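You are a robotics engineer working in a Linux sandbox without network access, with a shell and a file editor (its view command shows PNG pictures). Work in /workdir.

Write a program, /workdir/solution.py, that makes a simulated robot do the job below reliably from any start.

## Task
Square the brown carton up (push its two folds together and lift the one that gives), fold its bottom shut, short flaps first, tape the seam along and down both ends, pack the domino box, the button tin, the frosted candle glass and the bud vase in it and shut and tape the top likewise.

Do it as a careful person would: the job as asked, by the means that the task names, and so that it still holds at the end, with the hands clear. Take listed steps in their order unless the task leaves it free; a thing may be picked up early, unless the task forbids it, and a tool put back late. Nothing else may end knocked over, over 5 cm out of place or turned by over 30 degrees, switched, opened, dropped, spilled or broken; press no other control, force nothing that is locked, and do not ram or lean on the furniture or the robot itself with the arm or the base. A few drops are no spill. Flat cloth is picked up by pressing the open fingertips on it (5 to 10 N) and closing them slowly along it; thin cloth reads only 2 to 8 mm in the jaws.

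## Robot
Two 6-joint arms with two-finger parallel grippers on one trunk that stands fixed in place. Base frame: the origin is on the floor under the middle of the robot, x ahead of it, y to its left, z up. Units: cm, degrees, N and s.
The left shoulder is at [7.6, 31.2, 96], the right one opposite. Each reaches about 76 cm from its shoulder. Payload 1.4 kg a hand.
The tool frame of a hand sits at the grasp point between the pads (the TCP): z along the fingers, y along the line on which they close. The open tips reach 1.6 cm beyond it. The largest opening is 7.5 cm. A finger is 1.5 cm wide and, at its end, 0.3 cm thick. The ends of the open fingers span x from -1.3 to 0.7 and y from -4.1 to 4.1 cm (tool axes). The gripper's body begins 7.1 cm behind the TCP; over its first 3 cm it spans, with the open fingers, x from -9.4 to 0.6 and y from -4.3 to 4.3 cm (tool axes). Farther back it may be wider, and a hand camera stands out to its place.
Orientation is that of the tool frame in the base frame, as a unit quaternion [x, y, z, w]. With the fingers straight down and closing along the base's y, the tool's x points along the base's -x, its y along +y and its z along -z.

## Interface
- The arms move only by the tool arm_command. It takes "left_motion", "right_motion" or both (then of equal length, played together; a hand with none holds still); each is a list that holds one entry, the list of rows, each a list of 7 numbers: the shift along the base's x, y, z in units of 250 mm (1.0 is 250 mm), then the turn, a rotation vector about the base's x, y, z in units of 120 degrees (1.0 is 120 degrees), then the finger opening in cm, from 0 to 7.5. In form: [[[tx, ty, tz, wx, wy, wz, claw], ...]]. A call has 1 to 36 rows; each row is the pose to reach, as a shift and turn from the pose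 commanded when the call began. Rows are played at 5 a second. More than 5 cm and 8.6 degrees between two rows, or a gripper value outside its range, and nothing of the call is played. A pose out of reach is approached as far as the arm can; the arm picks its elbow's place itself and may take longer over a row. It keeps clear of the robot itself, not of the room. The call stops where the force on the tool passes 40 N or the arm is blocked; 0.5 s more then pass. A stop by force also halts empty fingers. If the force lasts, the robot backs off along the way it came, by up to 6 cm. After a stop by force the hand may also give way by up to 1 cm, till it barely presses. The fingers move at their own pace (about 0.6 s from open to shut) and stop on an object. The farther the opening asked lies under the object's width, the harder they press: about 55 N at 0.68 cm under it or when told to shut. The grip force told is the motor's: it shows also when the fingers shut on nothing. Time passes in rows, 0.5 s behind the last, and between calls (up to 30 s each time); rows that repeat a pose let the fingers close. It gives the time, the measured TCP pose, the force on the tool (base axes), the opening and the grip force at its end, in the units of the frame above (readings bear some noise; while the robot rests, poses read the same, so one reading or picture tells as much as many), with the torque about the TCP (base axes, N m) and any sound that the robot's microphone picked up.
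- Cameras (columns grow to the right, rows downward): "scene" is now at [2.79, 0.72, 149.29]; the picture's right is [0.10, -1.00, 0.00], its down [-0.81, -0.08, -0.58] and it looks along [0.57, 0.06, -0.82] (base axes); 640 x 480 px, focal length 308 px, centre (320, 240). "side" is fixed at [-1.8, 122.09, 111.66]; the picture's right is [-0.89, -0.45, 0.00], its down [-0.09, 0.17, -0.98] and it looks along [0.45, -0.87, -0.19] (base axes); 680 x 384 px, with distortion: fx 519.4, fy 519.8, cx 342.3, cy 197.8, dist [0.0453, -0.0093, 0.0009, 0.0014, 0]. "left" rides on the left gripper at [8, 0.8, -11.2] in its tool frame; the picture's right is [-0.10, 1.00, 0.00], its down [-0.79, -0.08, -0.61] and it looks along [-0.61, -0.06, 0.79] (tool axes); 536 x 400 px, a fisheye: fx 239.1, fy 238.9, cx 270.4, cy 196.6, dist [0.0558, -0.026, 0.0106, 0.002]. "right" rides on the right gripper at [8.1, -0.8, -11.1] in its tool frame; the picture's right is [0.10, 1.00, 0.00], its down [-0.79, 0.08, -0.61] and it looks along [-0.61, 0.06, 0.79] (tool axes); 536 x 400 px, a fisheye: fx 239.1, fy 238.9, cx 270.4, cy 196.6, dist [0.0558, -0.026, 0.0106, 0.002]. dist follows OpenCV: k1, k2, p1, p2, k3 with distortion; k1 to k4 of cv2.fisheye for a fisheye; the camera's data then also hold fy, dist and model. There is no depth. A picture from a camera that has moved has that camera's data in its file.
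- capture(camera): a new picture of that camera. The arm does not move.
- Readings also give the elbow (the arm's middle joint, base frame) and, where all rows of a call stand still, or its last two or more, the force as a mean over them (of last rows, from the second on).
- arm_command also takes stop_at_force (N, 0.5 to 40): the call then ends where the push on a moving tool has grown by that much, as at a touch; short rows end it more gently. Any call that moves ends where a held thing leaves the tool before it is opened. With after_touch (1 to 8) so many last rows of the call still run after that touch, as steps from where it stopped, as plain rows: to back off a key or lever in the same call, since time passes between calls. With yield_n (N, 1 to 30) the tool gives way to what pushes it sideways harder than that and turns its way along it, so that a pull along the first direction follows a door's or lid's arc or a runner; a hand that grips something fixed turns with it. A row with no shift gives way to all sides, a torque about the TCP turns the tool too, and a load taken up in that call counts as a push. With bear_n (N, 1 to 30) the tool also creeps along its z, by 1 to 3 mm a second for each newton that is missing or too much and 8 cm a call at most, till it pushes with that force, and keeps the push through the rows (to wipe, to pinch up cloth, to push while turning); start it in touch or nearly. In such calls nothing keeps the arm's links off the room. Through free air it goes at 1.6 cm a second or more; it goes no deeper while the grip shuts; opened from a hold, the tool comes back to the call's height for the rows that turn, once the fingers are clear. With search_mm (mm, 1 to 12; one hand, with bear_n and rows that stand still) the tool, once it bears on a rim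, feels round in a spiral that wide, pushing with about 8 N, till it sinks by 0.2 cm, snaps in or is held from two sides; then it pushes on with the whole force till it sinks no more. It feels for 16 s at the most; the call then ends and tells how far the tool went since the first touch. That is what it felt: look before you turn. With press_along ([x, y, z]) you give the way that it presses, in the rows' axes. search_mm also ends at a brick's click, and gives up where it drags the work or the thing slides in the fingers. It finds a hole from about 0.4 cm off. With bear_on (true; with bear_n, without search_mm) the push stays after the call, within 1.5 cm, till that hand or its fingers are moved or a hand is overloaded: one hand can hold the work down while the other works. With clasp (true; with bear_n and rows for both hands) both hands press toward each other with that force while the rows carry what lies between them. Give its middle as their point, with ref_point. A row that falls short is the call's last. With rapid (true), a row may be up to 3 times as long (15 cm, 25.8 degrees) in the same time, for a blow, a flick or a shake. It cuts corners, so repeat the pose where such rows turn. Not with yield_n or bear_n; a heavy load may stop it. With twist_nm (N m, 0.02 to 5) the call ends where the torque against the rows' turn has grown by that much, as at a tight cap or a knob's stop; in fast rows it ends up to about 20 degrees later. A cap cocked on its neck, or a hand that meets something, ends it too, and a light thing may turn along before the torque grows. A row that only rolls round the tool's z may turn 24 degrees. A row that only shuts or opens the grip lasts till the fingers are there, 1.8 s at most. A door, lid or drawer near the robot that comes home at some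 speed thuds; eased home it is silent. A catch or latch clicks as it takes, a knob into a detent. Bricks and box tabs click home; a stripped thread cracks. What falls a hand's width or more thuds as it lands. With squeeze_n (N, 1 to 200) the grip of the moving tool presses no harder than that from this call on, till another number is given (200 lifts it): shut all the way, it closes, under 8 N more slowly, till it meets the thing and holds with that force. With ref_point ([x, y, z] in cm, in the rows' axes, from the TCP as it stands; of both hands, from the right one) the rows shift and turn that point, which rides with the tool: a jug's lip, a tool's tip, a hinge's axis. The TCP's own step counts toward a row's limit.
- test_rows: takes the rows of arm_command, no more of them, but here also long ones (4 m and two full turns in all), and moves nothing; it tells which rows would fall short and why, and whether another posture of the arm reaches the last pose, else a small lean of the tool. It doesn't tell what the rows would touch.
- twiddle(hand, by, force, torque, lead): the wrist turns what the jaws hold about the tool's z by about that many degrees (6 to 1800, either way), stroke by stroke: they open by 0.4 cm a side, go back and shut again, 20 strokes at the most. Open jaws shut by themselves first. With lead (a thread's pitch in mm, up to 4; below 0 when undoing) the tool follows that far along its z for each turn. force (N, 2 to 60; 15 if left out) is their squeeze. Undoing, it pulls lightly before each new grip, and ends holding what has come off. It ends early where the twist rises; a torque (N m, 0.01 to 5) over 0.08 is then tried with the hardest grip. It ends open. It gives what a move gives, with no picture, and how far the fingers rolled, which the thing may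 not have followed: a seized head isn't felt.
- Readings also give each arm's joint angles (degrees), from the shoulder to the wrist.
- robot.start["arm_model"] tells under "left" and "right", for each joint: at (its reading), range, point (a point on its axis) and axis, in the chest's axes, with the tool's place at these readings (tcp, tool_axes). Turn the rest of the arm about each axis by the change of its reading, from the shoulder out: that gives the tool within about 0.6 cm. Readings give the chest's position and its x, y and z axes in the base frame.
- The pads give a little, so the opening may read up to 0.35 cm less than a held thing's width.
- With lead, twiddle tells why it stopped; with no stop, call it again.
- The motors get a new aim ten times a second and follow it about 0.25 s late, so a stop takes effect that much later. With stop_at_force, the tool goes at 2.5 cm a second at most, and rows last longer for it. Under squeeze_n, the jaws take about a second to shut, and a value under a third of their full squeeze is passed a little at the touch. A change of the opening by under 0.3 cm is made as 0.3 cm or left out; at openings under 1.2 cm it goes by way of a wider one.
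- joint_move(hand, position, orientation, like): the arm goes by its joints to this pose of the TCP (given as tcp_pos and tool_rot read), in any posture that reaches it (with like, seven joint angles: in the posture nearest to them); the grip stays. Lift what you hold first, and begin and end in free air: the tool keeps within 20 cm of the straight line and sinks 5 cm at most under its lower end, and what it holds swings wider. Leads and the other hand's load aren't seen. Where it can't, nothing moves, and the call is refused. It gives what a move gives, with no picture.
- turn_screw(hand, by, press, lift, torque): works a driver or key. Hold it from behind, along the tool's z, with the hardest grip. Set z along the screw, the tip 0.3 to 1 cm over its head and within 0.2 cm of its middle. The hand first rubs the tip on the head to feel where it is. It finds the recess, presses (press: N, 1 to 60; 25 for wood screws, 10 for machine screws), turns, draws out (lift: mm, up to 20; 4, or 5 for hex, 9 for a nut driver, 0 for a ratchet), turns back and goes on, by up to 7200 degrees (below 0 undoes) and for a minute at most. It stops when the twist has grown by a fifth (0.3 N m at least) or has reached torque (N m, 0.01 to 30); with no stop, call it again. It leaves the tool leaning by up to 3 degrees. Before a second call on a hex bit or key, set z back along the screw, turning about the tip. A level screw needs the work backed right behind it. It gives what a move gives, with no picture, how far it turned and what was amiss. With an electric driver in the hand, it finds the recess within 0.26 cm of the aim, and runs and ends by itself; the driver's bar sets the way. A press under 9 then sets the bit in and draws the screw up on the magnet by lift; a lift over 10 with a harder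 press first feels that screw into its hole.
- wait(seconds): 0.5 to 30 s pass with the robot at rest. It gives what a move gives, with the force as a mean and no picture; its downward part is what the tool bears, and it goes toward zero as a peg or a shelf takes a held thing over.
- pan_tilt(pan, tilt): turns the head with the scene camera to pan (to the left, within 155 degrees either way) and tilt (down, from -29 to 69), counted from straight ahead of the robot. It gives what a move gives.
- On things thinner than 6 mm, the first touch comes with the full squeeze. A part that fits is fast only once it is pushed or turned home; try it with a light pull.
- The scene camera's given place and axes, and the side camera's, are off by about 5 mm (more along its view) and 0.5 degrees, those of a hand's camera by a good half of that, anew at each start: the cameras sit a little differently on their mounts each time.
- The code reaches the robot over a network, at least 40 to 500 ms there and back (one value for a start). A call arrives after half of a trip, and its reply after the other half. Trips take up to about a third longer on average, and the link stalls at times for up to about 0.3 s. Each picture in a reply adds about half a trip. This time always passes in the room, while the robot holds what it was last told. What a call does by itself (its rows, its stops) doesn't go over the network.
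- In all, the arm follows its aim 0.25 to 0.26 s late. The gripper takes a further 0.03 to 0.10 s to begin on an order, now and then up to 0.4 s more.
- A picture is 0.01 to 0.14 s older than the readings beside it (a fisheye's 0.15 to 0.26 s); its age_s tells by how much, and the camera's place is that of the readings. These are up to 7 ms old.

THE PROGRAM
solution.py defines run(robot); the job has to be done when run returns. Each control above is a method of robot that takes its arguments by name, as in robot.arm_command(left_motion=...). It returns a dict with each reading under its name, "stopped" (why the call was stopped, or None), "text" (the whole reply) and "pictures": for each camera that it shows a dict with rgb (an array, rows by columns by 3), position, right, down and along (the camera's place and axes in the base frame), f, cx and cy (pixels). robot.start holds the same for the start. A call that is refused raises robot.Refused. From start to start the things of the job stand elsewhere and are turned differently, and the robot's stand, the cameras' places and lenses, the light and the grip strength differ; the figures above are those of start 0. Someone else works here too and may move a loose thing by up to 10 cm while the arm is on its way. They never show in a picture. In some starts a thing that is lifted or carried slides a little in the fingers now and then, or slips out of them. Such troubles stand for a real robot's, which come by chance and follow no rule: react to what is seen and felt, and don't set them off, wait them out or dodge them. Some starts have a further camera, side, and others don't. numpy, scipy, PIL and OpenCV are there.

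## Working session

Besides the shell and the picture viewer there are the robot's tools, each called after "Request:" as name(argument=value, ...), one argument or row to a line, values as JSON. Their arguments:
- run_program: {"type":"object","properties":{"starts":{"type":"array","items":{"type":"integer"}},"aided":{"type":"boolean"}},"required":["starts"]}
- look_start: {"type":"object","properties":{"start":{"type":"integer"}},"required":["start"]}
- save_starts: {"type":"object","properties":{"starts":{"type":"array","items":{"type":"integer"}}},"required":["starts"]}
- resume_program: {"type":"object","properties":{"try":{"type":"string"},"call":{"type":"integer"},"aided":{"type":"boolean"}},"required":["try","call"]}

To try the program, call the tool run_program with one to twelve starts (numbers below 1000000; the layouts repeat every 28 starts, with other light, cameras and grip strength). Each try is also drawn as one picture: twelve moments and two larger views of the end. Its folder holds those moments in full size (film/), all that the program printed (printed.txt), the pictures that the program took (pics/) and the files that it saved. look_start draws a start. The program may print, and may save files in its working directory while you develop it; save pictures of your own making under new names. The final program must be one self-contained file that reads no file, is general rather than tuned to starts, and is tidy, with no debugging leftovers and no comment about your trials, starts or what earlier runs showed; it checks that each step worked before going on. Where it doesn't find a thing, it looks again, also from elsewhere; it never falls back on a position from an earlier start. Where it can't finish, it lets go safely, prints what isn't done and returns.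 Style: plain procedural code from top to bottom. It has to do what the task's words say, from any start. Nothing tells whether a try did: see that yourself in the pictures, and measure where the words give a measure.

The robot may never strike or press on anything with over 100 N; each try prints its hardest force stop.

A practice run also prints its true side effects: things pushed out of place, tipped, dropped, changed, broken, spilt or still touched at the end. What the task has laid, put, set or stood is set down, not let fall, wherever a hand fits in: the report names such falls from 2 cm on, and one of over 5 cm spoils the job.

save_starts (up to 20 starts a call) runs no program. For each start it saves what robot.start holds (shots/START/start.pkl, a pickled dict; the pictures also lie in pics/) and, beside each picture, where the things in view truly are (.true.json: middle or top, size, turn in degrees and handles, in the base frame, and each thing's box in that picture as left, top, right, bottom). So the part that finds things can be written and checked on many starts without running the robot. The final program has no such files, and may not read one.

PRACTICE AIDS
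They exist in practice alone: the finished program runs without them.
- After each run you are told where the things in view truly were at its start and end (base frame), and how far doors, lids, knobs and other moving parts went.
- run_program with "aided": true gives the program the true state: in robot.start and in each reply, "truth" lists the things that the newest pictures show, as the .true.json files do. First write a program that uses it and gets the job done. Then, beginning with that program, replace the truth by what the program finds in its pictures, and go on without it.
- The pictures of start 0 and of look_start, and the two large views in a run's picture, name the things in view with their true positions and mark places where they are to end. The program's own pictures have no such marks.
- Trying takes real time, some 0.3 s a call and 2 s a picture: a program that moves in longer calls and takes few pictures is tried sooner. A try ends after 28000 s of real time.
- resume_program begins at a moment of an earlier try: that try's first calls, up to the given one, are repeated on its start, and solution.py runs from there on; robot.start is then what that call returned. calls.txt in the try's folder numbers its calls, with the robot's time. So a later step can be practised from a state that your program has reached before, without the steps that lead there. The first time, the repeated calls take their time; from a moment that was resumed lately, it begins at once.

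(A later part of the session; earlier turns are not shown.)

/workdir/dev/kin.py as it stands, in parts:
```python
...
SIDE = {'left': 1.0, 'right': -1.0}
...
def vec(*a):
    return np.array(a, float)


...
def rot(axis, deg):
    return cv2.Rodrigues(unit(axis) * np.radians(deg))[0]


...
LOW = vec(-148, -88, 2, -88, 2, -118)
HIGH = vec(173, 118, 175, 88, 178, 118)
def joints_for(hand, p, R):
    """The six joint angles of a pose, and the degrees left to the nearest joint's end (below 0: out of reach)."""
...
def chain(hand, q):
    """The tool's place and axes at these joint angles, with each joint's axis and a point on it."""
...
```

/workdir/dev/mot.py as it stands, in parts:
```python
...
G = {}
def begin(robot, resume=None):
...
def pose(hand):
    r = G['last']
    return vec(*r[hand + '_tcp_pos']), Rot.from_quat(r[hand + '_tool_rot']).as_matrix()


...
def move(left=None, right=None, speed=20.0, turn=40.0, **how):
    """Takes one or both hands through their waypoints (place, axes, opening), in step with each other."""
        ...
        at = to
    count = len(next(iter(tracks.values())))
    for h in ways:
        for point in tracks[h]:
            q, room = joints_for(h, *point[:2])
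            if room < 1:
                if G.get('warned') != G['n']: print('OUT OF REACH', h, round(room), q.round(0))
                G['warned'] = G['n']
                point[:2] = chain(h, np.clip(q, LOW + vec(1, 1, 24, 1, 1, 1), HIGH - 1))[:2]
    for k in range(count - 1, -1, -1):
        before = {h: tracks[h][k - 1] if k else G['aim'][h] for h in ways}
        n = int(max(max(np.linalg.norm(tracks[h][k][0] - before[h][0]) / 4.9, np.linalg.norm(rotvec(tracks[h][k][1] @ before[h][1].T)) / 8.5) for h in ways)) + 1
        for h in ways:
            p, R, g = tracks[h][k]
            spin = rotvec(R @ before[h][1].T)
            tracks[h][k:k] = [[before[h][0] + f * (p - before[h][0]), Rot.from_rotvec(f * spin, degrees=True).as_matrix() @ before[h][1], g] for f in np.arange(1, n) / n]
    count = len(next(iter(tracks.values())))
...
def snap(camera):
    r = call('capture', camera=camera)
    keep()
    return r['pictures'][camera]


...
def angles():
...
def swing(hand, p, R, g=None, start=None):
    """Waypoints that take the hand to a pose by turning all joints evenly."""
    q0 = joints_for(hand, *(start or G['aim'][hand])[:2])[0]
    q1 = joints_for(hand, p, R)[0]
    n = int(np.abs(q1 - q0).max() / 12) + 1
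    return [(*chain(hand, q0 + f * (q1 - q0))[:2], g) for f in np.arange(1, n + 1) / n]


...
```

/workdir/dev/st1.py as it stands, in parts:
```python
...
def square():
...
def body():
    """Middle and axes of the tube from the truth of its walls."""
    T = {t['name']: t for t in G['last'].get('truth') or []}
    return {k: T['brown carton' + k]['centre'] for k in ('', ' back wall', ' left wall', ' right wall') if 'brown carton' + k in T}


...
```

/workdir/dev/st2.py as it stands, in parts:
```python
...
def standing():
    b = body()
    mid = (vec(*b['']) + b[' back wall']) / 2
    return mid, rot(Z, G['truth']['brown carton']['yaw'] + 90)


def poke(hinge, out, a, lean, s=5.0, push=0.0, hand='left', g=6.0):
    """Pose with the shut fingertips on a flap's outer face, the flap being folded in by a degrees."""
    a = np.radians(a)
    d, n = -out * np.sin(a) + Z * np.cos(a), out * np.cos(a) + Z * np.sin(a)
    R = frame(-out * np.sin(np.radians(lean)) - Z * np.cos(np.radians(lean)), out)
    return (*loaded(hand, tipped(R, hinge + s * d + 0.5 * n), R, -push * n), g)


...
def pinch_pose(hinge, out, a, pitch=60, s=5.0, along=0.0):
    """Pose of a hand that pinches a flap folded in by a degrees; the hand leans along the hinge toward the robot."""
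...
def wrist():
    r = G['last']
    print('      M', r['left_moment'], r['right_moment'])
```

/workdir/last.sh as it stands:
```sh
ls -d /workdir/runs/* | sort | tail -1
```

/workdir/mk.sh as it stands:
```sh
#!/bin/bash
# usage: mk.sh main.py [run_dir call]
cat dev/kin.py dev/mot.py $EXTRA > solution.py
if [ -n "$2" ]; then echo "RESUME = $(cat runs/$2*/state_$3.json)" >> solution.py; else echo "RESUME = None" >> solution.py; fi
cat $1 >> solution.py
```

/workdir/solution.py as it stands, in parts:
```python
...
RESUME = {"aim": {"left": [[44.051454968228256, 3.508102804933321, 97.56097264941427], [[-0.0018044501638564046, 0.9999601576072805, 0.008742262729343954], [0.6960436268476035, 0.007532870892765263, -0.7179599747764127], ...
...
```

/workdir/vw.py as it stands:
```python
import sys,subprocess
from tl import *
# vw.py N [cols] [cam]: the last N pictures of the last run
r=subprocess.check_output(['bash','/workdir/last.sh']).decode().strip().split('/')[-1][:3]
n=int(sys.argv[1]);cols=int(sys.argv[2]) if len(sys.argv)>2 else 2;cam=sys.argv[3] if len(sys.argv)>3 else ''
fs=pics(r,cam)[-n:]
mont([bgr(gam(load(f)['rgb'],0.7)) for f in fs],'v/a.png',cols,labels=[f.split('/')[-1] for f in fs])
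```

```bash
cd /workdir && ./py - <<'E'
s=open('dev/mot.py').read()
s=s.replace("point[:2] = chain(h, np.clip(q, LOW + vec(1, 1, 24, 1, 1, 1), HIGH - 1))[:2]","point[1] = reachable(h, *point[:2])")
s+='''

def reachable(hand, p, R, margin=2.0):
    """The tool's axes, turned as little as is needed for the arm to reach p."""
    for _ in range(40):
        if joints_for(hand, p, R)[1] >= margin:
            break
        R = max((rot(a, d) @ R for a in (X, Y, Z) for d in (-1.5, 1.5)), key=lambda Q: joints_for(hand, p, Q)[1])
    return R
'''
open('dev/mot.py','w').write(s)
E
cat > dev/main.py <<'E'
def run(robot):
    begin(robot, RESUME)
    snap('scene')
    p, R = G['aim']['left'][:2]
    move(left=(p + 1.5 * Y, R, 6), speed=6)
    p, R = G['aim']['right'][:2]
    p = pose('right')[0]
    move(right=[(p, R, 0)] + [(p, R, 4)] * 3 + [(p + vec(0, -8, 5), rot(Y, -8) @ R, 4)], speed=8)
    snap('scene'); angles()
    mid, A = standing()
    hinge = {h: mid + A @ vec(0, s * 11.2, 4.7) for h, s in SIDE.items()}
    def go(steps, **how):
        move(**{h: [poke(hinge[h], s * A[:, 1], a, lean, s=5.5, push=F, hand=h) for a, lean, F in steps] for h, s in SIDE.items()}, **how)
    start = {h: poke(hinge[h] + s * 2.5 * A[:, 1], s * A[:, 1], 0, 45, hand=h) for h, s in SIDE.items()}
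    move(right=[(start['right'][0] + vec(0, -2, 5), start['right'][1], 6), start['right']])
    for seg in (((0, 45, 1),), ((15, 45, 3),), ((30, 45, 4),), ((60, 42, 5),), ((90, 38, 6),), ((110, 33, 7), (130, 28, 8)), ((140, 24, 9), (155, 20, 10))):
        go(seg, speed=5); angles()
    snap('scene')
    go(((130, 28, 0), (100, 33, 0), (50, 40, 0)), speed=6); angles()
    snap('scene')
E
EXTRA="dev/st1.py dev/st2.py" ./mk.sh dev/main.py 045 22
```

```text
(no output)
```

Request:
resume_program(
  try="045_start30",
  call=22,
  aided=true,
)

```text
start 30: the program ran to its end; ended at 66 s after 15 calls; force stops 0; side effects: sold carton is still touched; sold carton left bottom is still touched; sold carton back bottom is still touched; sold carton right bottom is still touched; sold carton front bottom is still touched; picture: runs/047_start30/film.png
truly, at the start (base frame, cm): brown carton middle [45.9, 0.6, 74.2], turned -94.0 degrees; domino box middle [76.9, 38.0, 75.7], turned -177.0 degrees; brown carton inside top [41.4, 0.9, 81.8], turned -94.0 degrees; button tin middle [66.2, 24.9, 75.7], turned 152.0 degrees; frosted candle glass middle [71.4, -9.8, 77.2], turned 155.0 degrees; bud vase middle [73.3, -26.9, 77.6], turned -66.0 degrees; brown carton back bottom flap middle [35.9, -13.7, 75.1], turned to 0.0 degrees (shut 90.0, open 0.0); brown carton front bottom flap middle [37.0, 1.2, 74.2], turned to 0.0 degrees (shut 90.0, open 0.0); brown carton left bottom flap middle [37.6, 4.7, 74.8], turned to 0.0 degrees (shut 90.0, open 0.0); short shaker middle [42.5, 40.0, 76.7], turned -101.0 degrees; brown carton back wall middle [44.7, -14.4, 75.1], turned to 178.0 degrees (shut 90.0, open 0.0); brown carton left wall middle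 [46.1, 4.1, 74.8], turned to 2.0 degrees (shut 90.0, open 0.0); tall shaker middle [46.5, 26.0, 78.7], turned -81.0 degrees; brown carton back top flap middle [53.6, -15.0, 75.1], turned to 0.0 degrees (shut 90.0, open 0.0); brown carton front top flap middle [54.7, -0.1, 74.2], turned to 0.0 degrees (shut 90.0, open 0.0); brown carton left top flap middle [54.6, 3.4, 74.8], turned to 0.0 degrees (shut 90.0, open 0.0)
truly, at the end (base frame, cm): brown carton middle [38.6, -9.6, 90.2], turned -41.0 degrees; domino box middle [76.9, 38.0, 75.7], turned -177.0 degrees; brown carton inside top [43.7, -3.5, 94.0], turned -41.0 degrees; button tin middle [66.2, 24.9, 75.7], turned 152.0 degrees; frosted candle glass middle [71.4, -9.8, 77.2], turned 155.0 degrees; bud vase middle [73.3, -26.9, 77.6], turned -66.0 degrees; brown carton left bottom flap middle [38.2, -2.5, 98.2], turned to 5.8 degrees (shut 90.0, open 0.0); brown carton left wall middle [37.8, -2.6, 89.7], turned to 36.9 degrees (shut 90.0, open 0.0); brown carton front bottom flap middle [38.8, -9.2, 99.0], turned to -3.2 degrees (shut 90.0, open 0.0); brown carton right wall middle [54.5, -17.3, 90.0], turned to 36.9 degrees (shut 90.0, open 0.0); brown carton right bottom flap middle [54.9, -16.1, 98.4], turned to 10.0 degrees (shut 90.0, open 0.0); brown carton back wall middle [53.8, -10.3, 89.6], turned to 143.1 degrees (shut 90.0, open 0.0); brown carton back bottom flap middle [54.7, -9.0, 98.3], turned to -14.1 degrees (shut 90.0, open 0.0); brown carton left top flap middle [37.5, -3.2, 81.3], turned to 0.0 degrees (shut 90.0, open 0.0); brown carton front top flap middle [38.2, -10.2, 81.3], turned to -0.3 degrees (shut 90.0, open 0.0); brown carton right top flap middle [54.2, -17.8, 81.5],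 turned to 0.1 degrees (shut 90.0, open 0.0)
truly, parts that move: brown carton back bottom flap turns from 90 (shut) to 0 (open) degrees: 0 at the start, -25.9 to 0 on the way, -14.1 at the end; brown carton front bottom flap turns from 90 (shut) to 0 (open) degrees: 0 at the start, -5.5 to 0 on the way, -3.2 at the end; brown carton left bottom flap turns from 90 (shut) to 0 (open) degrees: 0 at the start, 0 to 8 on the way, 5.8 at the end; brown carton back wall turns from 90 (shut) to 0 (open) degrees: 178 at the start, 91 to 178 on the way, 143.1 at the end; brown carton left wall turns from 90 (shut) to 0 (open) degrees: 2 at the start, 2 to 89 on the way, 36.9 at the end; brown carton back top flap turns from 90 (shut) to 0 (open) degrees: 0 at the start, 0 to 0.4 on the way, 0.4 at the end; brown carton front top flap turns from 90 (shut) to 0 (open) degrees: 0 at the start, -0.5 to 1.4 on the way, -0.3 at the end; brown carton left top flap turns from 90 (shut) to 0 (open) degrees: 0 at the start, 0 to 0 on the way, 0 at the end
```

```bash
cd /workdir && ./lg 32 200 | grep -v "^{"; ./py vw.py 2 2
```

```text
#24 t=48.5 | L p[44 5 97.6] e[-0 -0.1 0.1] r[0 0 1] F[2 -1 0] g6.02/0 
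OUT OF REACH right 0 [11 48 35 88 46 -74]
#25 t=51.5 | R p[51 -17.4 102.4] e[-0.1 0.2 -0.9] r[1 3 -1] F[5 -0 2] g3.98/0 
 wall 88.0 bot FBLR 0 -8 2 -0 top 1 0 0 - C [35.3, -8.4, 86.6] -89.0 90 I [43.0, -8.3, 91.1] -89.0
OUT OF REACH right -2 [-2 29 61 90 45 -94]
#27 t=53.2 | R p[42.9 -23.9 97.9] e[-0.4 -0.1 0.6] r[-0 -1 0] F[0 -0 1] g5.98/0 
#28 t=54.4 | L p[42.8 4.2 97.1] e[0 0.3 -1] r[1 1 -0] F[5 -1 1] g6.02/0 | R p[43.2 -21.4 97.9] e[0 -0.6 -0.1] r[-1 -0 0] F[2 -2 0] g5.98/0 
 wall 86.8 bot FBLR 0 -8 2 2 top 1 - 0 0 C [35.3, -8.7, 86.6] -87.0 90 I [42.9, -8.3, 91.1] -87.0
#29 t=55.5 | L p[42.1 3.1 97.1] e[-0.5 1.3 -1] r[2 2 1] F[-3 4 -2] g6.02/0 | R p[43.4 -20 97.5] e[0.4 -1.2 -0.5] r[-2 -0 -1] F[3 -2 1] g5.98/0 
 wall 69.5 bot FBLR -0 -8 7 8 top 1 - 0 0 C [36.4, -8.7, 86.6] -69.0 90 I [43.5, -6.0, 91.1] -69.0
#30 t=56.5 | L p[41.7 1 97.4] e[-0.7 0.6 0.3] r[1 0 -0] F[-4 2 -1] g6.02/0 | R p[43.2 -18 96.9] e[0.4 -0.7 -0.3] r[-1 -0 -0] F[3 -2 2] g5.98/0 
 wall 50.8 bot FBLR -0 -8 3 1 top 1 - 0 0 C [38.1, -9.6, 86.6] -41.0 90 I [43.1, -3.8, 91.1] -41.0
#31 t=57.9 | L p[41.6 -0.5 95] e[-0.5 0.5 1] r[-1 -0 -1] F[-5 5 0] g5.98/0 | R p[44.2 -16 95.3] e[1.6 -0.3 0.7] r[1 -4 -0] F[6 -2 4] g5.98/1 
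 wall 33.7 bot FBLR -1 -13 3 4 top -0 - 0 0 C [38.6, -8.6, 86.6] -36.0 90 I [43.2, -2.4, 91.1] -36.0
#32 t=59.2 | L p[41.3 -0.6 92.3] e[-0.5 -0.1 2.1] r[-3 -0 -1] F[-6 5 4] g5.98/0 | R p[44.2 -16.5 92.8] e[1.9 -0.5 1.7] r[1 -5 -1] F[3 -2 4] g5.98/1 
 wall 31.6 bot FBLR -4 -15 7 7 top 0 - 0 0 C [38.8, -8.7, 86.6] -36.0 90 I [43.3, -2.4, 91.1] -36.0
#33 t=61.0 | L p[41.6 0.8 92] e[0.3 -2.4 5.6] r[-10 -3 -1] F[-7 6 14] g5.98/0 | R p[44.2 -18.4 90.3] e[2.3 0.7 2.9] r[4 -6 0] F[0 -2 8] g5.98/0 
 wall 32.1 bot FBLR -5 -20 7 17 top -0 - 0 0 C [38.9, -8.7, 86.6] -36.0 90 I [43.4, -2.5, 91.1] -36.0
#34 t=62.7 | L p[42 2.7 91.6] e[0.8 -4.1 5.9] r[-14 -4 -1] F[-4 2 16] g5.98/0 | R p[44.6 -19.3 90.3] e[2.8 3.2 3.7] r[10 -8 2] F[-2 -0 16] g6.02/1 
 wall 32.2 bot FBLR -6 -26 8 20 top -0 - 0 0 C [39.0, -8.7, 86.6] -36.0 90 I [43.4, -2.5, 91.1] -36.0
#36 t=66.4 | L p[42.3 0.4 95.4] e[-0.5 0.6 -1] r[3 2 0] F[5 -1 3] g6.02/0 | R p[43.5 -17.8 94.6] e[0.4 -1 -1.8] r[-3 1 -2] F[1 -2 -3] g5.98/1 
 wall 36.9 bot FBLR -3 -14 6 10 top -0 - 0 0 C [38.7, -9.6, 90.2] -40.0 94 I [43.8, -3.5, 94.1] -40.0
```

```bash
cd /workdir
cat > dev/main.py <<'E'
def run(robot):
    begin(robot, RESUME)
    snap('scene')
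    mid, A = standing()
    hinge = {h: mid + A @ vec(0, s * 11.2, 4.7) for h, s in SIDE.items()}
    p, R = G['aim']['left'][:2]
    move(left=(p + 12 * Y, R, 6), speed=12)
    out = -A[:, 1]
    grip = lambda a, dz=0: pinch_pose(hinge['right'] + dz * Z, out, a, 58, 5.5, -3)
    p, R = grip(0)
    move(right=swing('right', p + 6 * Z, R, 5) + [(p - 0.5 * Z, R, 5)], speed=12)
    move(right=[(None, None, 0)] * 3, squeeze_n=50); angles()
    for a in (15, 30, 45, 60):
        move(right=(*grip(a, -1), 0), turn=25); angles(); wrist()
    move(right=(*grip(28, -1), 0), turn=25); angles(); wrist()
    def go(h, steps, g=3, **how):
        move(**{h: [poke(hinge[h], SIDE[h] * A[:, 1], a, lean, s=5.5, push=F, hand=h, g=g) for a, lean, F in steps]}, **how)
    go('left', ((-25, 45, 0),), speed=12)
    for seg in (((0, 45, 1), (15, 45, 3)), ((30, 45, 4),), ((60, 42, 5),), ((90, 38, 6),), ((110, 33, 7), (130, 28, 8)), ((140, 24, 9), (155, 20, 10))):
        go('left', seg, speed=5); angles()
    snap('scene')
    go('left', ((130, 28, 0), (100, 33, 0), (40, 40, 0)), speed=6); angles()
    snap('scene')
E
EXTRA="dev/st1.py dev/st2.py" ./mk.sh dev/main.py 047 25
```

```text
(no output)
```

Request:
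resume_program(
  try="047_start30",
  call=25,
  aided=true,
)

```text
start 30: the program ran to its end; ended at 81 s after 19 calls; force stops 0; side effects: sold carton right bottom is still touched; picture: runs/048_start30/film.png
truly, at the start (base frame, cm): brown carton middle [45.9, 0.6, 74.2], turned -94.0 degrees; domino box middle [76.9, 38.0, 75.7], turned -177.0 degrees; brown carton inside top [41.4, 0.9, 81.8], turned -94.0 degrees; button tin middle [66.2, 24.9, 75.7], turned 152.0 degrees; frosted candle glass middle [71.4, -9.8, 77.2], turned 155.0 degrees; bud vase middle [73.3, -26.9, 77.6], turned -66.0 degrees; brown carton back bottom flap middle [35.9, -13.7, 75.1], turned to 0.0 degrees (shut 90.0, open 0.0); brown carton front bottom flap middle [37.0, 1.2, 74.2], turned to 0.0 degrees (shut 90.0, open 0.0); brown carton left bottom flap middle [37.6, 4.7, 74.8], turned to 0.0 degrees (shut 90.0, open 0.0); short shaker middle [42.5, 40.0, 76.7], turned -101.0 degrees; brown carton back wall middle [44.7, -14.4, 75.1], turned to 178.0 degrees (shut 90.0, open 0.0); brown carton left wall middle [46.1, 4.1, 74.8], turned to 2.0 degrees (shut 90.0, open 0.0); tall shaker middle [46.5, 26.0, 78.7], turned -81.0 degrees; brown carton back top flap middle [53.6, -15.0, 75.1], turned to 0.0 degrees (shut 90.0, open 0.0); brown carton front top flap middle [54.7, -0.1, 74.2], turned to 0.0 degrees (shut 90.0, open 0.0); brown carton left top flap middle [54.6, 3.4, 74.8], turned to 0.0 degrees (shut 90.0, open 0.0)
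truly, at the end (base frame, cm): brown carton middle [31.0, -12.0, 86.6], turned -65.0 degrees; domino box middle [76.9, 38.0, 75.7], turned -177.0 degrees; brown carton inside top [37.9, -8.7, 91.1], turned -65.0 degrees; button tin middle [66.2, 24.9, 75.7], turned 152.0 degrees; frosted candle glass middle [71.4, -9.8, 77.2], turned 155.0 degrees; bud vase middle [73.3, -26.9, 77.6], turned -66.0 degrees; brown carton right bottom flap middle [43.3, -19.9, 94.5], turned to 33.6 degrees (shut 90.0, open 0.0); brown carton left bottom flap middle [34.0, -1.8, 95.1], turned to 1.4 degrees (shut 90.0, open 0.0); brown carton right wall middle [43.3, -22.0, 86.6], turned to 64.9 degrees (shut 90.0, open 0.0); brown carton back bottom flap middle [47.2, -11.4, 95.4], turned to -14.1 degrees (shut 90.0, open 0.0); brown carton front bottom flap middle [30.9, -12.0, 95.5], turned to -1.5 degrees (shut 90.0, open 0.0); brown carton left wall middle [34.0, -1.7, 86.6], turned to 64.9 degrees (shut 90.0, open 0.0); brown carton back wall middle [46.3, -11.8, 86.6], turned to 115.1 degrees (shut 90.0, open 0.0); brown carton right top flap middle [43.3, -22.0, 78.2], turned to 0.1 degrees (shut 90.0, open 0.0); brown carton left top flap middle [34.0, -1.7, 78.2], turned to 0.0 degrees (shut 90.0, open 0.0); brown carton back top flap middle [46.3, -11.8, 77.8], turned to 0.1 degrees (shut 90.0, open 0.0)
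truly, parts that move: brown carton back bottom flap turns from 90 (shut) to 0 (open) degrees: 0 at the start, -25.7 to 0 on the way, -14.1 at the end; brown carton front bottom flap turns from 90 (shut) to 0 (open) degrees: 0 at the start, -1.5 to 0 on the way, -1.5 at the end; brown carton left bottom flap turns from 90 (shut) to 0 (open) degrees: 0 at the start, 0 to 7.9 on the way, 1.4 at the end; brown carton back wall turns from 90 (shut) to 0 (open) degrees: 178 at the start, 91 to 178 on the way, 115.1 at the end; brown carton left wall turns from 90 (shut) to 0 (open) degrees: 2 at the start, 2 to 89 on the way, 64.9 at the end; brown carton back top flap turns from 90 (shut) to 0 (open) degrees: 0 at the start, -0.2 to 1.9 on the way, 0.1 at the end; brown carton front top flap turns from 90 (shut) to 0 (open) degrees: 0 at the start, -0.5 to 1.5 on the way, 1.5 at the end; brown carton left top flap turns from 90 (shut) to 0 (open) degrees: 0 at the start, 0 to 0 on the way, 0 at the end
```

```bash
cd /workdir && ./lg 38 170 | grep -v "^{"; ./py vw.py 2 2
```

```text
#27 t=53.2 | L p[44.7 17.2 96.7] e[0.6 0.2 -0.9] r[1 1 1] F[4 0 -0] g6.02/0 
#28 t=58.0 | R p[39.7 -19.8 96.3] e[-0.5 -0.1 -0] r[-0 2 1] F[2 -1 1] g4.96/0 
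#29 t=59.5 | R p[40.3 -19.7 96.4] e[0.1 0.1 0.1] r[0 0 0] F[3 0 3] g0.27/51 
 wall 87.6 bot FBLR 0 -8 1 1 top 1 - - 0 C [34.7, -9.1, 86.6] -85.0 90 I [42.3, -8.5, 91.1] -85.0
#30 t=60.7 | R p[40.2 -18.1 96.2] e[0 0.2 0.6] r[2 -0 1] F[-3 -3 1] g0.27/51 
 wall 88.5 bot FBLR 0 -8 1 14 top 0 - - 0 C [34.7, -8.9, 86.6] -85.0 89 I [42.3, -8.2, 91.2] -85.0
 M [0.04, -0.03, 0.02] [0.21, 0.29, 0.07]
#31 t=61.9 | R p[40.2 -16.9 95.6] e[0.1 0.1 0.6] r[1 -0 1] F[-2 -3 1] g0.27/51 
 wall 88.6 bot FBLR 0 -8 1 29 top -0 - - 0 C [34.8, -8.8, 86.6] -85.0 90 I [42.4, -8.1, 91.1] -85.0
 M [0.07, -0.01, 0.02] [0.21, 0.23, 0.05]
#32 t=63.0 | R p[40.2 -15.8 94.8] e[0.1 0 0.6] r[2 -1 1] F[-1 -4 1] g0.27/51 
 wall 87.6 bot FBLR 0 -8 1 44 top 0 - - 0 C [34.9, -8.8, 86.6] -84.0 90 I [42.5, -8.0, 91.1] -84.0
 M [0.05, -0.05, 0.01] [0.21, 0.14, 0.01]
#33 t=64.4 | R p[40.5 -14.7 94.4] e[0.4 0.3 1.4] r[4 -1 0] F[-1 -6 2] g0.27/51 ['the right forearm leant on something, up to 5 N']
 wall 86.3 bot FBLR 0 -8 2 56 top -0 2 - 0 C [35.2, -8.4, 86.9] -84.0 90 I [42.8, -7.4, 91.4] -84.0
 M [0.04, -0.02, 0.05] [0.31, 0.13, 0.16]
#34 t=66.4 | R p[40.3 -17.4 95.6] e[0.2 -0.3 0.5] r[-2 -1 -1] F[2 4 4] g0.27/51 ['the right forearm leant on something, up to 6 N']
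 wall 85.1 bot FBLR 0 -8 2 31 top 2 - - 0 C [34.4, -9.2, 86.7] -83.0 90 I [42.0, -8.3, 91.2] -83.0
 M [0.08, 0.01, 0.03] [-0.08, 0.16, -0.07]
#35 t=68.0 | L p[42.5 6.5 96.9] e[-0.2 -0 -0.3] r[-1 1 -1] F[5 -1 2] g3.03/0 
#36 t=69.7 | L p[41.8 2.4 97.9] e[-0.8 0.7 -0.1] r[1 1 0] F[-6 4 -1] g3.03/0 
 wall 70.6 bot FBLR 0 -9 3 31 top - 1 0 0 C [31.8, -10.0, 86.7] -68.0 90 I [38.9, -7.2, 91.2] -68.0
#37 t=70.7 | L p[41.4 1.5 96.9] e[-1.1 1.2 -0.2] r[1 2 0] F[-5 4 0] g3.03/0 
 wall 68.7 bot FBLR 0 -11 5 32 top - 1 0 0 C [31.6, -10.4, 86.9] -67.0 89 I [38.7, -7.5, 91.5] -67.0
#38 t=72.1 | L p[41.9 0.5 95] e[-0.2 1.5 1] r[0 0 1] F[-6 9 1] g2.99/0 
 wall 68.9 bot FBLR 0 -12 1 33 top - 1 0 0 C [31.8, -11.7, 86.6] -69.0 90 I [39.0, -8.9, 91.1] -69.0
#39 t=73.5 | L p[42.7 0.8 93.4] e[1 1.2 3.2] r[-2 -3 2] F[-6 11 7] g3.03/0 
 wall 68.7 bot FBLR 0 -15 2 34 top - 0 0 0 C [31.8, -11.9, 86.7] -70.0 90 I [39.0, -9.2, 91.1] -70.0
#40 t=75.2 | L p[44.4 2.7 91.9] e[3.1 -0.5 5.5] r[-7 -8 2] F[-4 8 14] g3.03/0 
 wall 68.8 bot FBLR 0 -25 6 34 top - -0 0 0 C [31.7, -11.9, 86.7] -70.0 90 I [39.0, -9.3, 91.1] -70.0
#41 t=76.8 | L p[44.6 3.8 92] e[3.4 -2.9 6.2] r[-12 -9 2] F[-3 4 17] g3.03/0 
 wall 68.8 bot FBLR -0 -26 8 34 top - -0 0 0 C [31.7, -11.9, 86.7] -70.0 90 I [39.0, -9.3, 91.1] -70.0
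#43 t=80.7 | L p[42.9 0.6 96.1] e[0 0 -0.9] r[2 1 1] F[4 -3 2] g3.03/0 
 wall 64.9 bot FBLR -2 -14 1 34 top - 0 0 0 C [31.0, -12.0, 86.6] -65.0 90 I [37.9, -8.7, 91.1] -65.0
```

```bash
cd /workdir
cat > dev/main.py <<'E'
def run(robot):
    begin(robot, RESUME)
    snap('scene')
    mid, A = standing()
    hinge = {h: mid + A @ vec(0, s * 11.2, 4.7) for h, s in SIDE.items()}
    out = -A[:, 1]
    grip = lambda a, dz=0: pinch_pose(hinge['right'] + dz * Z, out, a, 58, 5.5, -3)
    move(right=[(*grip(a, -0.7), 0) for a in (25, 50, 26)], turn=30); angles()
    p, R = grip(26)
    move(right=[(p, R, 3)] * 3 + [(p - 6 * R[:, 2], R, 3)], speed=10); angles()
    def go(h, steps, g=0, **how):
        move(**{h: [poke(hinge[h], SIDE[h] * A[:, 1], a, lean, s=s, push=F, hand=h, g=g) for a, lean, F, s in steps]}, **how)
    go('right', ((5, 30, 0, 11), (5, 30, 0, 5.5)), speed=12); angles()
    for seg in (((40, 30, 2, 5.5),), ((65, 30, 2, 5.5),), ((90, 30, 3, 5.5),), ((110, 28, 3, 5.5), (130, 24, 4, 5.5)), ((145, 20, 4, 5.5), (160, 12, 4, 5.5))):
        go('right', seg, speed=5); angles()
    snap('scene')
    go('right', ((130, 24, 0, 5.5), (100, 28, 0, 5.5), (40, 30, 0, 7)), speed=6); angles()
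    snap('scene')
E
EXTRA="dev/st1.py dev/st2.py" ./mk.sh dev/main.py 048 29
```

```text
(no output)
```

Request:
resume_program(
  try="048_start30",
  call=29,
  aided=true,
)

```text
start 30: the program ran to its end; ended at 81 s after 12 calls; force stops 0; side effects: sold carton left top is still touched; sold carton right bottom is still touched; picture: runs/049_start30/film.png
truly, at the start (base frame, cm): brown carton middle [45.9, 0.6, 74.2], turned -94.0 degrees; domino box middle [76.9, 38.0, 75.7], turned -177.0 degrees; brown carton inside top [41.4, 0.9, 81.8], turned -94.0 degrees; button tin middle [66.2, 24.9, 75.7], turned 152.0 degrees; frosted candle glass middle [71.4, -9.8, 77.2], turned 155.0 degrees; bud vase middle [73.3, -26.9, 77.6], turned -66.0 degrees; brown carton back bottom flap middle [35.9, -13.7, 75.1], turned to 0.0 degrees (shut 90.0, open 0.0); brown carton front bottom flap middle [37.0, 1.2, 74.2], turned to 0.0 degrees (shut 90.0, open 0.0); brown carton left bottom flap middle [37.6, 4.7, 74.8], turned to 0.0 degrees (shut 90.0, open 0.0); short shaker middle [42.5, 40.0, 76.7], turned -101.0 degrees; brown carton back wall middle [44.7, -14.4, 75.1], turned to 178.0 degrees (shut 90.0, open 0.0); brown carton left wall middle [46.1, 4.1, 74.8], turned to 2.0 degrees (shut 90.0, open 0.0); tall shaker middle [46.5, 26.0, 78.7], turned -81.0 degrees; brown carton back top flap middle [53.6, -15.0, 75.1], turned to 0.0 degrees (shut 90.0, open 0.0); brown carton front top flap middle [54.7, -0.1, 74.2], turned to 0.0 degrees (shut 90.0, open 0.0); brown carton left top flap middle [54.6, 3.4, 74.8], turned to 0.0 degrees (shut 90.0, open 0.0)
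truly, at the end (base frame, cm): brown carton middle [31.5, -22.7, 89.2], turned 38.0 degrees; domino box middle [76.9, 38.0, 75.7], turned -177.0 degrees; brown carton inside top [31.4, -16.6, 95.6], turned 38.0 degrees; button tin middle [66.2, 24.9, 75.7], turned 152.0 degrees; frosted candle glass middle [71.4, -9.8, 77.2], turned 155.0 degrees; bud vase middle [73.3, -26.9, 77.6], turned -66.0 degrees; brown carton right bottom flap middle [41.8, -10.3, 92.3], turned to 30.4 degrees (shut 90.0, open 0.0); brown carton front bottom flap middle [37.1, -23.4, 96.1], turned to 0.4 degrees (shut 90.0, open 0.0); brown carton back bottom flap middle [35.0, -7.7, 99.1], turned to -11.9 degrees (shut 90.0, open 0.0); brown carton right wall middle [38.2, -9.4, 85.0], turned to 68.8 degrees (shut 90.0, open 0.0); brown carton back wall middle [29.8, -7.7, 92.0], turned to 111.2 degrees (shut 90.0, open 0.0); brown carton left bottom flap middle [28.4, -21.7, 102.8], turned to 1.2 degrees (shut 90.0, open 0.0); brown carton left wall middle [23.0, -21.1, 96.3], turned to 68.8 degrees (shut 90.0, open 0.0); tall shaker middle [46.5, 26.0, 78.7], turned -81.0 degrees; brown carton right top flap middle [32.8, -8.8, 78.4], turned to 0.8 degrees (shut 90.0, open 0.0); brown carton front top flap middle [25.8, -22.0, 82.4], turned to 1.1 degrees (shut 90.0, open 0.0)
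truly, parts that move: brown carton back bottom flap turns from 90 (shut) to 0 (open) degrees: 0 at the start, -11.9 to 0 on the way, -11.9 at the end; brown carton front bottom flap turns from 90 (shut) to 0 (open) degrees: 0 at the start, -1.5 to 0.4 on the way, 0.4 at the end; brown carton left bottom flap turns from 90 (shut) to 0 (open) degrees: 0 at the start, 0 to 1.9 on the way, 1.2 at the end; brown carton back wall turns from 90 (shut) to 0 (open) degrees: 178 at the start, 91 to 178 on the way, 111.2 at the end; brown carton left wall turns from 90 (shut) to 0 (open) degrees: 2 at the start, 2 to 89 on the way, 68.8 at the end; brown carton back top flap turns from 90 (shut) to 0 (open) degrees: 0 at the start, 0 to 0.4 on the way, 0.4 at the end; brown carton front top flap turns from 90 (shut) to 0 (open) degrees: 0 at the start, -4.4 to 1.4 on the way, 1.1 at the end; brown carton left top flap turns from 90 (shut) to 0 (open) degrees: 0 at the start, 0 to 0 on the way, 0 at the end
```

```bash
cd /workdir && ./lg 38 170 | grep -v "^{"; ./py vw.py 2 2
```

```text
#31 t=63.0 | R p[40.2 -18.1 95.7] e[0.1 -0.3 0.2] r[-2 -1 -1] F[3 4 2] g0.27/51 
 wall 86.9 bot FBLR -1 -8 1 28 top 0 - - 0 C [34.2, -10.1, 86.6] -81.0 90 I [41.8, -8.9, 91.1] -81.0
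#32 t=64.8 | R p[37 -15.6 99.7] e[0.3 0.2 -1.1] r[0 1 1] F[1 -1 -1] g2.96/0 
 wall 85.4 bot FBLR -1 -8 1 20 top 0 - - 0 C [34.0, -9.4, 86.6] -82.0 90 I [41.6, -8.4, 91.1] -82.0
OUT OF REACH right -5 [8 27 58 93 60 -87]
#33 t=68.4 | R p[44.1 -20.4 99.9] e[0.7 0.3 1.7] r[1 -3 -0] F[5 -0 9] g0.24/51 
 wall 83.2 bot FBLR -1 -8 1 11 top -0 - - 0 C [33.6, -24.2, 87.9] 12.0 89 I [32.5, -16.7, 92.4] 12.0
#34 t=69.7 | R p[45.4 -17.3 98.8] e[2.4 -0.4 1.9] r[1 -8 1] F[4 -3 7] g0.24/51 
 wall 81.5 bot FBLR -1 -8 1 28 top -3 - - 0 C [35.4, -22.0, 89.5] 16.0 87 I [34.8, -14.4, 94.1] 16.0
#35 t=70.9 | R p[44.9 -15.7 97.2] e[2.1 -0 2.2] r[1 -7 1] F[2 -1 6] g0.24/51 
 wall 81.3 bot FBLR -1 -8 1 39 top -3 - - 0 C [34.7, -20.4, 90.4] 17.0 85 I [35.2, -12.7, 94.7] 17.0
#36 t=72.1 | R p[45.4 -15.4 96.7] e[2.9 0.1 4.4] r[3 -10 1] F[6 -4 17] g0.24/51 
 wall 80.3 bot FBLR -2 -8 1 40 top -4 - - 1 C [35.3, -20.3, 90.4] 18.0 85 I [35.9, -12.6, 94.8] 18.0
#37 t=74.2 | R p[46.4 -15.8 96.4] e[0 0 0] r[0 0 0] F[2 -0 5] g0.31/51 stopped in row 5 (right hand): the arm was blocked; the commanded pose is now the measured 
 wall 80.9 bot FBLR -0 -8 1 37 top -1 - - 1 C [35.4, -20.1, 90.5] 15.0 84 I [36.7, -12.5, 94.8] 15.0
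#38 t=77.1 | R p[42.5 -18.3 86.9] e[-0.3 1.6 -0.5] r[5 1 -0] F[-3 -0 -0] g0.31/51 
 wall 75.7 bot FBLR 0 -11 1 44 top 1 - - 1 C [31.6, -24.0, 86.1] 27.0 81 I [34.0, -16.0, 89.3] 27.0
#40 t=80.4 | R p[43 -16.8 96.3] e[-0.1 -0.3 -2] r[-2 2 -0] F[2 1 -2] g0.27/52 
 wall 68.8 bot FBLR 0 -12 1 30 top 1 - - 1 C [31.5, -22.7, 89.2] 38.0 67 I [31.4, -16.6, 95.6] 38.0
```

```bash
cd /workdir && cat > dev/main.py <<'E'
def run(robot):
    begin(robot, RESUME)
    snap('scene')
    mid, A = standing()
    hinge = {h: mid + A @ vec(0, s * 11.2, 4.7) for h, s in SIDE.items()}
    out = -A[:, 1]
    p, R = pinch_pose(hinge['right'], out, 22, 58, 11.5, -3)
    move(right=[(None, None, 3)] * 3 + [(p, R, 3)], speed=10); angles()
    move(right=[(None, None, 0)] * 3)
    def go(h, steps, g=0, **how):
        move(**{h: [poke(hinge[h], SIDE[h] * A[:, 1], a, lean, s=s, push=F, hand=h, g=g) for a, lean, F, s in steps]}, **how)
    go('right', ((0, 30, 0, 10.5), (0, 30, 0, 5.5)), speed=12); angles()
    for seg in (((40, 30, 2, 5.5),), ((65, 30, 2, 5.5),), ((90, 30, 3, 5.5),), ((110, 28, 3, 5.5), (130, 24, 4, 5.5)), ((145, 20, 4, 5.5), (160, 12, 4, 5.5))):
        go('right', seg, speed=5); angles()
    snap('scene')
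    go('right', ((130, 24, 0, 5.5), (100, 28, 0, 5.5), (30, 30, 0, 7)), speed=6); angles()
    snap('scene')
E
EXTRA="dev/st1.py dev/st2.py" ./mk.sh dev/main.py 049 31
```

```text
(no output)
```

Request:
resume_program(
  try="049_start30",
  call=31,
  aided=true,
)

```text
start 30: the program ran to its end; ended at 81 s after 12 calls; force stops 0; side effects: none; picture: runs/050_start30/film.png
truly, at the start (base frame, cm): brown carton middle [45.9, 0.6, 74.2], turned -94.0 degrees; domino box middle [76.9, 38.0, 75.7], turned -177.0 degrees; brown carton inside top [41.4, 0.9, 81.8], turned -94.0 degrees; button tin middle [66.2, 24.9, 75.7], turned 152.0 degrees; frosted candle glass middle [71.4, -9.8, 77.2], turned 155.0 degrees; bud vase middle [73.3, -26.9, 77.6], turned -66.0 degrees; brown carton back bottom flap middle [35.9, -13.7, 75.1], turned to 0.0 degrees (shut 90.0, open 0.0); brown carton front bottom flap middle [37.0, 1.2, 74.2], turned to 0.0 degrees (shut 90.0, open 0.0); brown carton left bottom flap middle [37.6, 4.7, 74.8], turned to 0.0 degrees (shut 90.0, open 0.0); short shaker middle [42.5, 40.0, 76.7], turned -101.0 degrees; brown carton back wall middle [44.7, -14.4, 75.1], turned to 178.0 degrees (shut 90.0, open 0.0); brown carton left wall middle [46.1, 4.1, 74.8], turned to 2.0 degrees (shut 90.0, open 0.0); tall shaker middle [46.5, 26.0, 78.7], turned -81.0 degrees; brown carton back top flap middle [53.6, -15.0, 75.1], turned to 0.0 degrees (shut 90.0, open 0.0); brown carton front top flap middle [54.7, -0.1, 74.2], turned to 0.0 degrees (shut 90.0, open 0.0); brown carton left top flap middle [54.6, 3.4, 74.8], turned to 0.0 degrees (shut 90.0, open 0.0)
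truly, at the end (base frame, cm): brown carton middle [34.6, -0.9, 86.6], turned -79.0 degrees; domino box middle [76.9, 38.0, 75.7], turned -177.0 degrees; brown carton inside top [42.2, 0.6, 91.1], turned -79.0 degrees; button tin middle [66.2, 24.9, 75.7], turned 152.0 degrees; frosted candle glass middle [71.4, -9.8, 77.2], turned 155.0 degrees; bud vase middle [73.3, -26.9, 77.6], turned -66.0 degrees; brown carton right bottom flap middle [44.5, -10.6, 94.9], turned to 19.9 degrees (shut 90.0, open 0.0); brown carton left bottom flap middle [40.2, 9.9, 95.1], turned to 1.3 degrees (shut 90.0, open 0.0); brown carton left wall middle [40.2, 10.0, 86.6], turned to 77.8 degrees (shut 90.0, open 0.0); brown carton right wall middle [44.5, -11.9, 86.6], turned to 77.8 degrees (shut 90.0, open 0.0); brown carton back bottom flap middle [50.5, -0.9, 95.5], turned to -8.1 degrees (shut 90.0, open 0.0); brown carton front bottom flap middle [34.5, -0.9, 95.5], turned to -1.4 degrees (shut 90.0, open 0.0); brown carton left top flap middle [40.2, 10.0, 78.2], turned to 0.0 degrees (shut 90.0, open 0.0); tall shaker middle [46.5, 26.0, 78.7], turned -81.0 degrees; brown carton right top flap middle [44.5, -11.9, 78.2], turned to 0.1 degrees (shut 90.0, open 0.0); brown carton back wall middle [50.0, -1.0, 86.6], turned to 102.2 degrees (shut 90.0, open 0.0)
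truly, parts that move: brown carton back bottom flap turns from 90 (shut) to 0 (open) degrees: 0 at the start, -8.1 to 0 on the way, -8.1 at the end; brown carton front bottom flap turns from 90 (shut) to 0 (open) degrees: 0 at the start, -1.4 to 0 on the way, -1.4 at the end; brown carton left bottom flap turns from 90 (shut) to 0 (open) degrees: 0 at the start, 0 to 1.4 on the way, 1.3 at the end; brown carton back wall turns from 90 (shut) to 0 (open) degrees: 178 at the start, 92.4 to 178 on the way, 102.2 at the end; brown carton left wall turns from 90 (shut) to 0 (open) degrees: 2 at the start, 2 to 87.6 on the way, 77.8 at the end; brown carton back top flap turns from 90 (shut) to 0 (open) degrees: 0 at the start, 0 to 2.5 on the way, 0.8 at the end; brown carton front top flap turns from 90 (shut) to 0 (open) degrees: 0 at the start, 0 to 1.4 on the way, 0.1 at the end; brown carton left top flap turns from 90 (shut) to 0 (open) degrees: 0 at the start, 0 to 0 on the way, 0 at the end
```

```bash
cd /workdir && ./lg 38 170 | grep -v "^{"; ./py vw.py 2 2
```

```text
#33 t=65.3 | R p[40.3 -16.6 101.1] e[0.4 -0 -0.9] r[-1 -0 -1] F[-1 -0 -2] g2.96/0 
 wall 86.8 bot FBLR -1 -8 1 20 top - - 0 0 C [34.2, -10.0, 86.6] -81.0 90 I [41.8, -8.8, 91.1] -81.0
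#34 t=66.7 | R p[40 -16.7 100.9] e[0.1 -0.1 -1.1] r[-1 1 -1] F[-0 -0 -2] g0.00/39 
OUT OF REACH right 0 [7 24 64 88 62 -84]
#35 t=70.4 | R p[43.5 -21.7 98.9] e[-0.3 -0.1 0.8] r[-1 -1 -0] F[0 1 2] g0.00/40 
 wall 86.8 bot FBLR -1 -8 1 20 top - - 0 0 C [34.2, -10.0, 86.6] -81.0 90 I [41.8, -8.8, 91.1] -81.0
#36 t=72.0 | R p[43.1 -17.9 97.4] e[0.1 -0.5 0.5] r[-1 -1 0] F[2 -1 1] g0.00/39 
 wall 81.4 bot FBLR -1 -8 1 20 top - 1 - 0 C [34.2, -7.5, 86.6] -80.0 90 I [41.7, -6.2, 91.1] -80.0
#37 t=73.2 | R p[42.9 -16.6 95.6] e[0.1 -0.4 0.6] r[-0 -1 0] F[2 -1 2] g0.00/39 
 wall 80.4 bot FBLR -1 -8 1 20 top - 1 - 0 C [34.3, -5.6, 86.6] -79.0 90 I [41.8, -4.2, 91.1] -79.0
#38 t=74.4 | R p[42.6 -16.2 93.1] e[0 -0.2 0.8] r[1 -1 0] F[1 -1 2] g0.00/39 
 wall 79.4 bot FBLR -1 -8 1 20 top - 1 - 0 C [34.3, -4.3, 86.6] -79.0 90 I [41.8, -2.8, 91.1] -79.0
#39 t=75.9 | R p[42.8 -16.4 92.2] e[0.1 1.6 3.6] r[7 -2 0] F[0 -0 16] g0.00/39 
 wall 79.3 bot FBLR -1 -8 1 20 top - 2 - 0 C [34.5, -4.2, 86.6] -79.0 90 I [42.0, -2.7, 91.1] -79.0
#40 t=77.3 | R p[43.4 -19.8 88.5] e[0.2 0.5 1] r[3 -0 0] F[0 -1 5] g0.00/40 
 wall 79.0 bot FBLR -1 -8 1 42 top - 1 - 0 C [34.8, -4.3, 86.6] -79.0 90 I [42.4, -2.8, 91.1] -79.0
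#42 t=80.6 | R p[43.3 -18.3 98.2] e[0 -0.2 -0.7] r[-1 1 -1] F[-1 0 -2] g0.00/40 
 wall 77.8 bot FBLR -1 -8 1 20 top - - 0 0 C [34.6, -0.9, 86.6] -79.0 90 I [42.2, 0.6, 91.1] -79.0
```

```bash
cd /workdir
cat > dev/main.py <<'E'
def run(robot):
    begin(robot, RESUME)
    snap('scene')
    b = body()
    A = rot(Z, G['truth']['brown carton']['yaw'] + 90)
    hinge = vec(*b[' back wall']) + A @ vec(-4.4, 11.2, 4.7)
    def go(steps, **how):
        move(left=[poke(hinge + x * A[:, 0], A[:, 1], a, lean, s=5.5, push=F) for a, lean, F, x in steps], **how)
    start = poke(hinge + 5.5 * A[:, 1], A[:, 1], 0, 45)
    move(left=swing('left', start[0] + 5 * Z, start[1], 6) + [start])
    for seg in (((0, 45, 1, 0),), ((20, 45, 2, 0),), ((45, 45, 2, -1),), ((65, 42, 2, -2),), ((90, 38, 3, -2.7),), ((110, 33, 3, -2.7), (130, 28, 4, -2.7)), ((140, 24, 4, -2.7), (160, 15, 4, -2.7))):
        go(seg, speed=5); angles()
    snap('scene')
    go(((130, 28, 0, -2.7), (100, 33, 0, -2.7), (30, 40, 0, -2.7)), speed=6); angles()
    snap('scene')
E
EXTRA="dev/st1.py dev/st2.py" ./mk.sh dev/main.py 045 19
```

```text
(no output)
```

Request:
resume_program(
  try="045_start30",
  call=19,
  aided=true,
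)

```text
start 30: the program ran to its end; ended at 59 s after 12 calls; force stops 0; side effects: sold carton back bottom is still touched; picture: runs/051_start30/film.png
truly, at the start (base frame, cm): brown carton middle [45.9, 0.6, 74.2], turned -94.0 degrees; domino box middle [76.9, 38.0, 75.7], turned -177.0 degrees; brown carton inside top [41.4, 0.9, 81.8], turned -94.0 degrees; button tin middle [66.2, 24.9, 75.7], turned 152.0 degrees; frosted candle glass middle [71.4, -9.8, 77.2], turned 155.0 degrees; bud vase middle [73.3, -26.9, 77.6], turned -66.0 degrees; brown carton back bottom flap middle [35.9, -13.7, 75.1], turned to 0.0 degrees (shut 90.0, open 0.0); brown carton front bottom flap middle [37.0, 1.2, 74.2], turned to 0.0 degrees (shut 90.0, open 0.0); brown carton left bottom flap middle [37.6, 4.7, 74.8], turned to 0.0 degrees (shut 90.0, open 0.0); short shaker middle [42.5, 40.0, 76.7], turned -101.0 degrees; brown carton back wall middle [44.7, -14.4, 75.1], turned to 178.0 degrees (shut 90.0, open 0.0); brown carton left wall middle [46.1, 4.1, 74.8], turned to 2.0 degrees (shut 90.0, open 0.0); tall shaker middle [46.5, 26.0, 78.7], turned -81.0 degrees; brown carton back top flap middle [53.6, -15.0, 75.1], turned to 0.0 degrees (shut 90.0, open 0.0); brown carton front top flap middle [54.7, -0.1, 74.2], turned to 0.0 degrees (shut 90.0, open 0.0); brown carton left top flap middle [54.6, 3.4, 74.8], turned to 0.0 degrees (shut 90.0, open 0.0)
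truly, at the end (base frame, cm): brown carton middle [35.6, -8.0, 86.6], turned -90.0 degrees; domino box middle [76.9, 38.0, 75.7], turned -177.0 degrees; brown carton inside top [43.2, -8.1, 91.1], turned -90.0 degrees; button tin middle [66.2, 24.9, 75.7], turned 152.0 degrees; frosted candle glass middle [71.4, -9.8, 77.2], turned 155.0 degrees; bud vase middle [73.3, -26.9, 77.6], turned -66.0 degrees; brown carton back bottom flap middle [51.2, -8.8, 95.5], turned to -4.2 degrees (shut 90.0, open 0.0); brown carton left bottom flap middle [43.2, -0.9, 90.1], turned to 108.3 degrees (shut 90.0, open 0.0); brown carton left wall middle [43.4, 2.8, 86.6], turned to 87.3 degrees (shut 90.0, open 0.0); brown carton back wall middle [50.9, -8.8, 86.6], turned to 92.7 degrees (shut 90.0, open 0.0); brown carton front bottom flap middle [35.6, -8.0, 95.5], turned to 0.0 degrees (shut 90.0, open 0.0); brown carton right bottom flap middle [43.1, -19.6, 95.1], turned to -0.0 degrees (shut 90.0, open 0.0); brown carton right wall middle [43.1, -19.6, 86.6], turned to 87.3 degrees (shut 90.0, open 0.0); brown carton left top flap middle [43.4, 2.8, 78.2], turned to 0.0 degrees (shut 90.0, open 0.0); brown carton back top flap middle [50.9, -8.8, 77.8], turned to 0.4 degrees (shut 90.0, open 0.0); brown carton front top flap middle [35.6, -8.0, 77.8], turned to 1.2 degrees (shut 90.0, open 0.0)
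truly, parts that move: brown carton back bottom flap turns from 90 (shut) to 0 (open) degrees: 0 at the start, -30.1 to 0 on the way, -4.2 at the end; brown carton front bottom flap turns from 90 (shut) to 0 (open) degrees: 0 at the start, 0 to 0 on the way, 0 at the end; brown carton left bottom flap turns from 90 (shut) to 0 (open) degrees: 0 at the start, 0 to 149.6 on the way, 108.3 at the end; brown carton back wall turns from 90 (shut) to 0 (open) degrees: 178 at the start, 86 to 178 on the way, 92.7 at the end; brown carton left wall turns from 90 (shut) to 0 (open) degrees: 2 at the start, 2 to 94 on the way, 87.3 at the end; brown carton back top flap turns from 90 (shut) to 0 (open) degrees: 0 at the start, -0.4 to 0.4 on the way, 0.4 at the end; brown carton front top flap turns from 90 (shut) to 0 (open) degrees: 0 at the start, 0 to 1.5 on the way, 1.2 at the end; brown carton left top flap turns from 90 (shut) to 0 (open) degrees: 0 at the start, 0 to 0 on the way, 0 at the end
```

```bash
cd /workdir && ./lg 38 170 | grep -v "^{"; ./py vw.py 2 2
```

```text
#21 t=45.7 | L p[45.5 9.9 96.8] e[-0.4 0.4 -0.6] r[2 3 1] F[4 -1 1] g6.02/0 
#22 t=47.5 | L p[45.4 4.2 98.3] e[-0.6 0.6 0.2] r[0 1 -0] F[-7 4 -2] g6.02/0 
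 wall 87.9 bot FBLR 0 -4 3 -0 top - 0 0 0 C [35.3, -8.4, 86.6] -89.0 90 I [42.9, -8.2, 91.1] -89.0
#23 t=48.6 | L p[45.3 3 97.8] e[-0.5 1.7 0.1] r[2 1 1] F[-6 6 -1] g6.02/0 
 wall 90.7 bot FBLR 0 -4 10 -0 top - 0 0 0 C [35.3, -9.1, 86.7] -89.0 90 I [43.0, -9.0, 91.1] -89.0
#24 t=49.8 | L p[45.1 1.3 97.5] e[0.4 1.7 1.3] r[1 -0 2] F[-0 5 3] g6.02/0 
 wall 92.8 bot FBLR 0 -4 22 -0 top - 0 0 0 C [35.5, -9.9, 86.7] -90.0 90 I [43.2, -9.8, 91.1] -90.0
#25 t=51.0 | L p[45.2 -0.3 96.7] e[1.5 1.1 2.2] r[-1 -4 1] F[2 4 5] g5.98/0 
 wall 94.0 bot FBLR 0 -4 39 -0 top 1 0 0 - C [35.5, -10.3, 86.6] -90.0 90 I [43.2, -10.2, 91.1] -90.0
#26 t=52.4 | L p[45.3 -1.7 95] e[2.4 -0.2 3.5] r[-4 -6 0] F[1 3 5] g5.98/0 
 wall 94.0 bot FBLR 0 -4 66 -0 top 1 0 0 - C [35.5, -10.3, 86.6] -90.0 90 I [43.1, -10.2, 91.1] -90.0
#27 t=53.9 | L p[45.3 -1.8 94.6] e[2.7 -2.5 6.8] r[-11 -9 -0] F[-4 4 15] g5.98/0 
 wall 93.9 bot FBLR 0 -5 71 -0 top 2 0 0 - C [35.5, -10.2, 86.6] -90.0 90 I [43.1, -10.2, 91.1] -90.0
#28 t=55.1 | L p[43.4 -0.1 88.2] e[0.6 -3.1 1.2] r[-8 -2 -1] F[-6 1 -0] g6.02/0 
 wall 85.1 bot FBLR 0 -4 149 -0 top 1 0 0 - C [35.6, -7.5, 86.6] -91.0 90 I [43.3, -7.5, 91.1] -91.0
#30 t=58.6 | L p[44 0.8 96.7] e[0.6 -0.2 -0.8] r[1 -0 1] F[5 -3 1] g6.02/0 
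 wall 87.3 bot FBLR 0 -4 108 -0 top 1 0 0 - C [35.6, -8.0, 86.6] -90.0 90 I [43.2, -8.1, 91.1] -90.0
```

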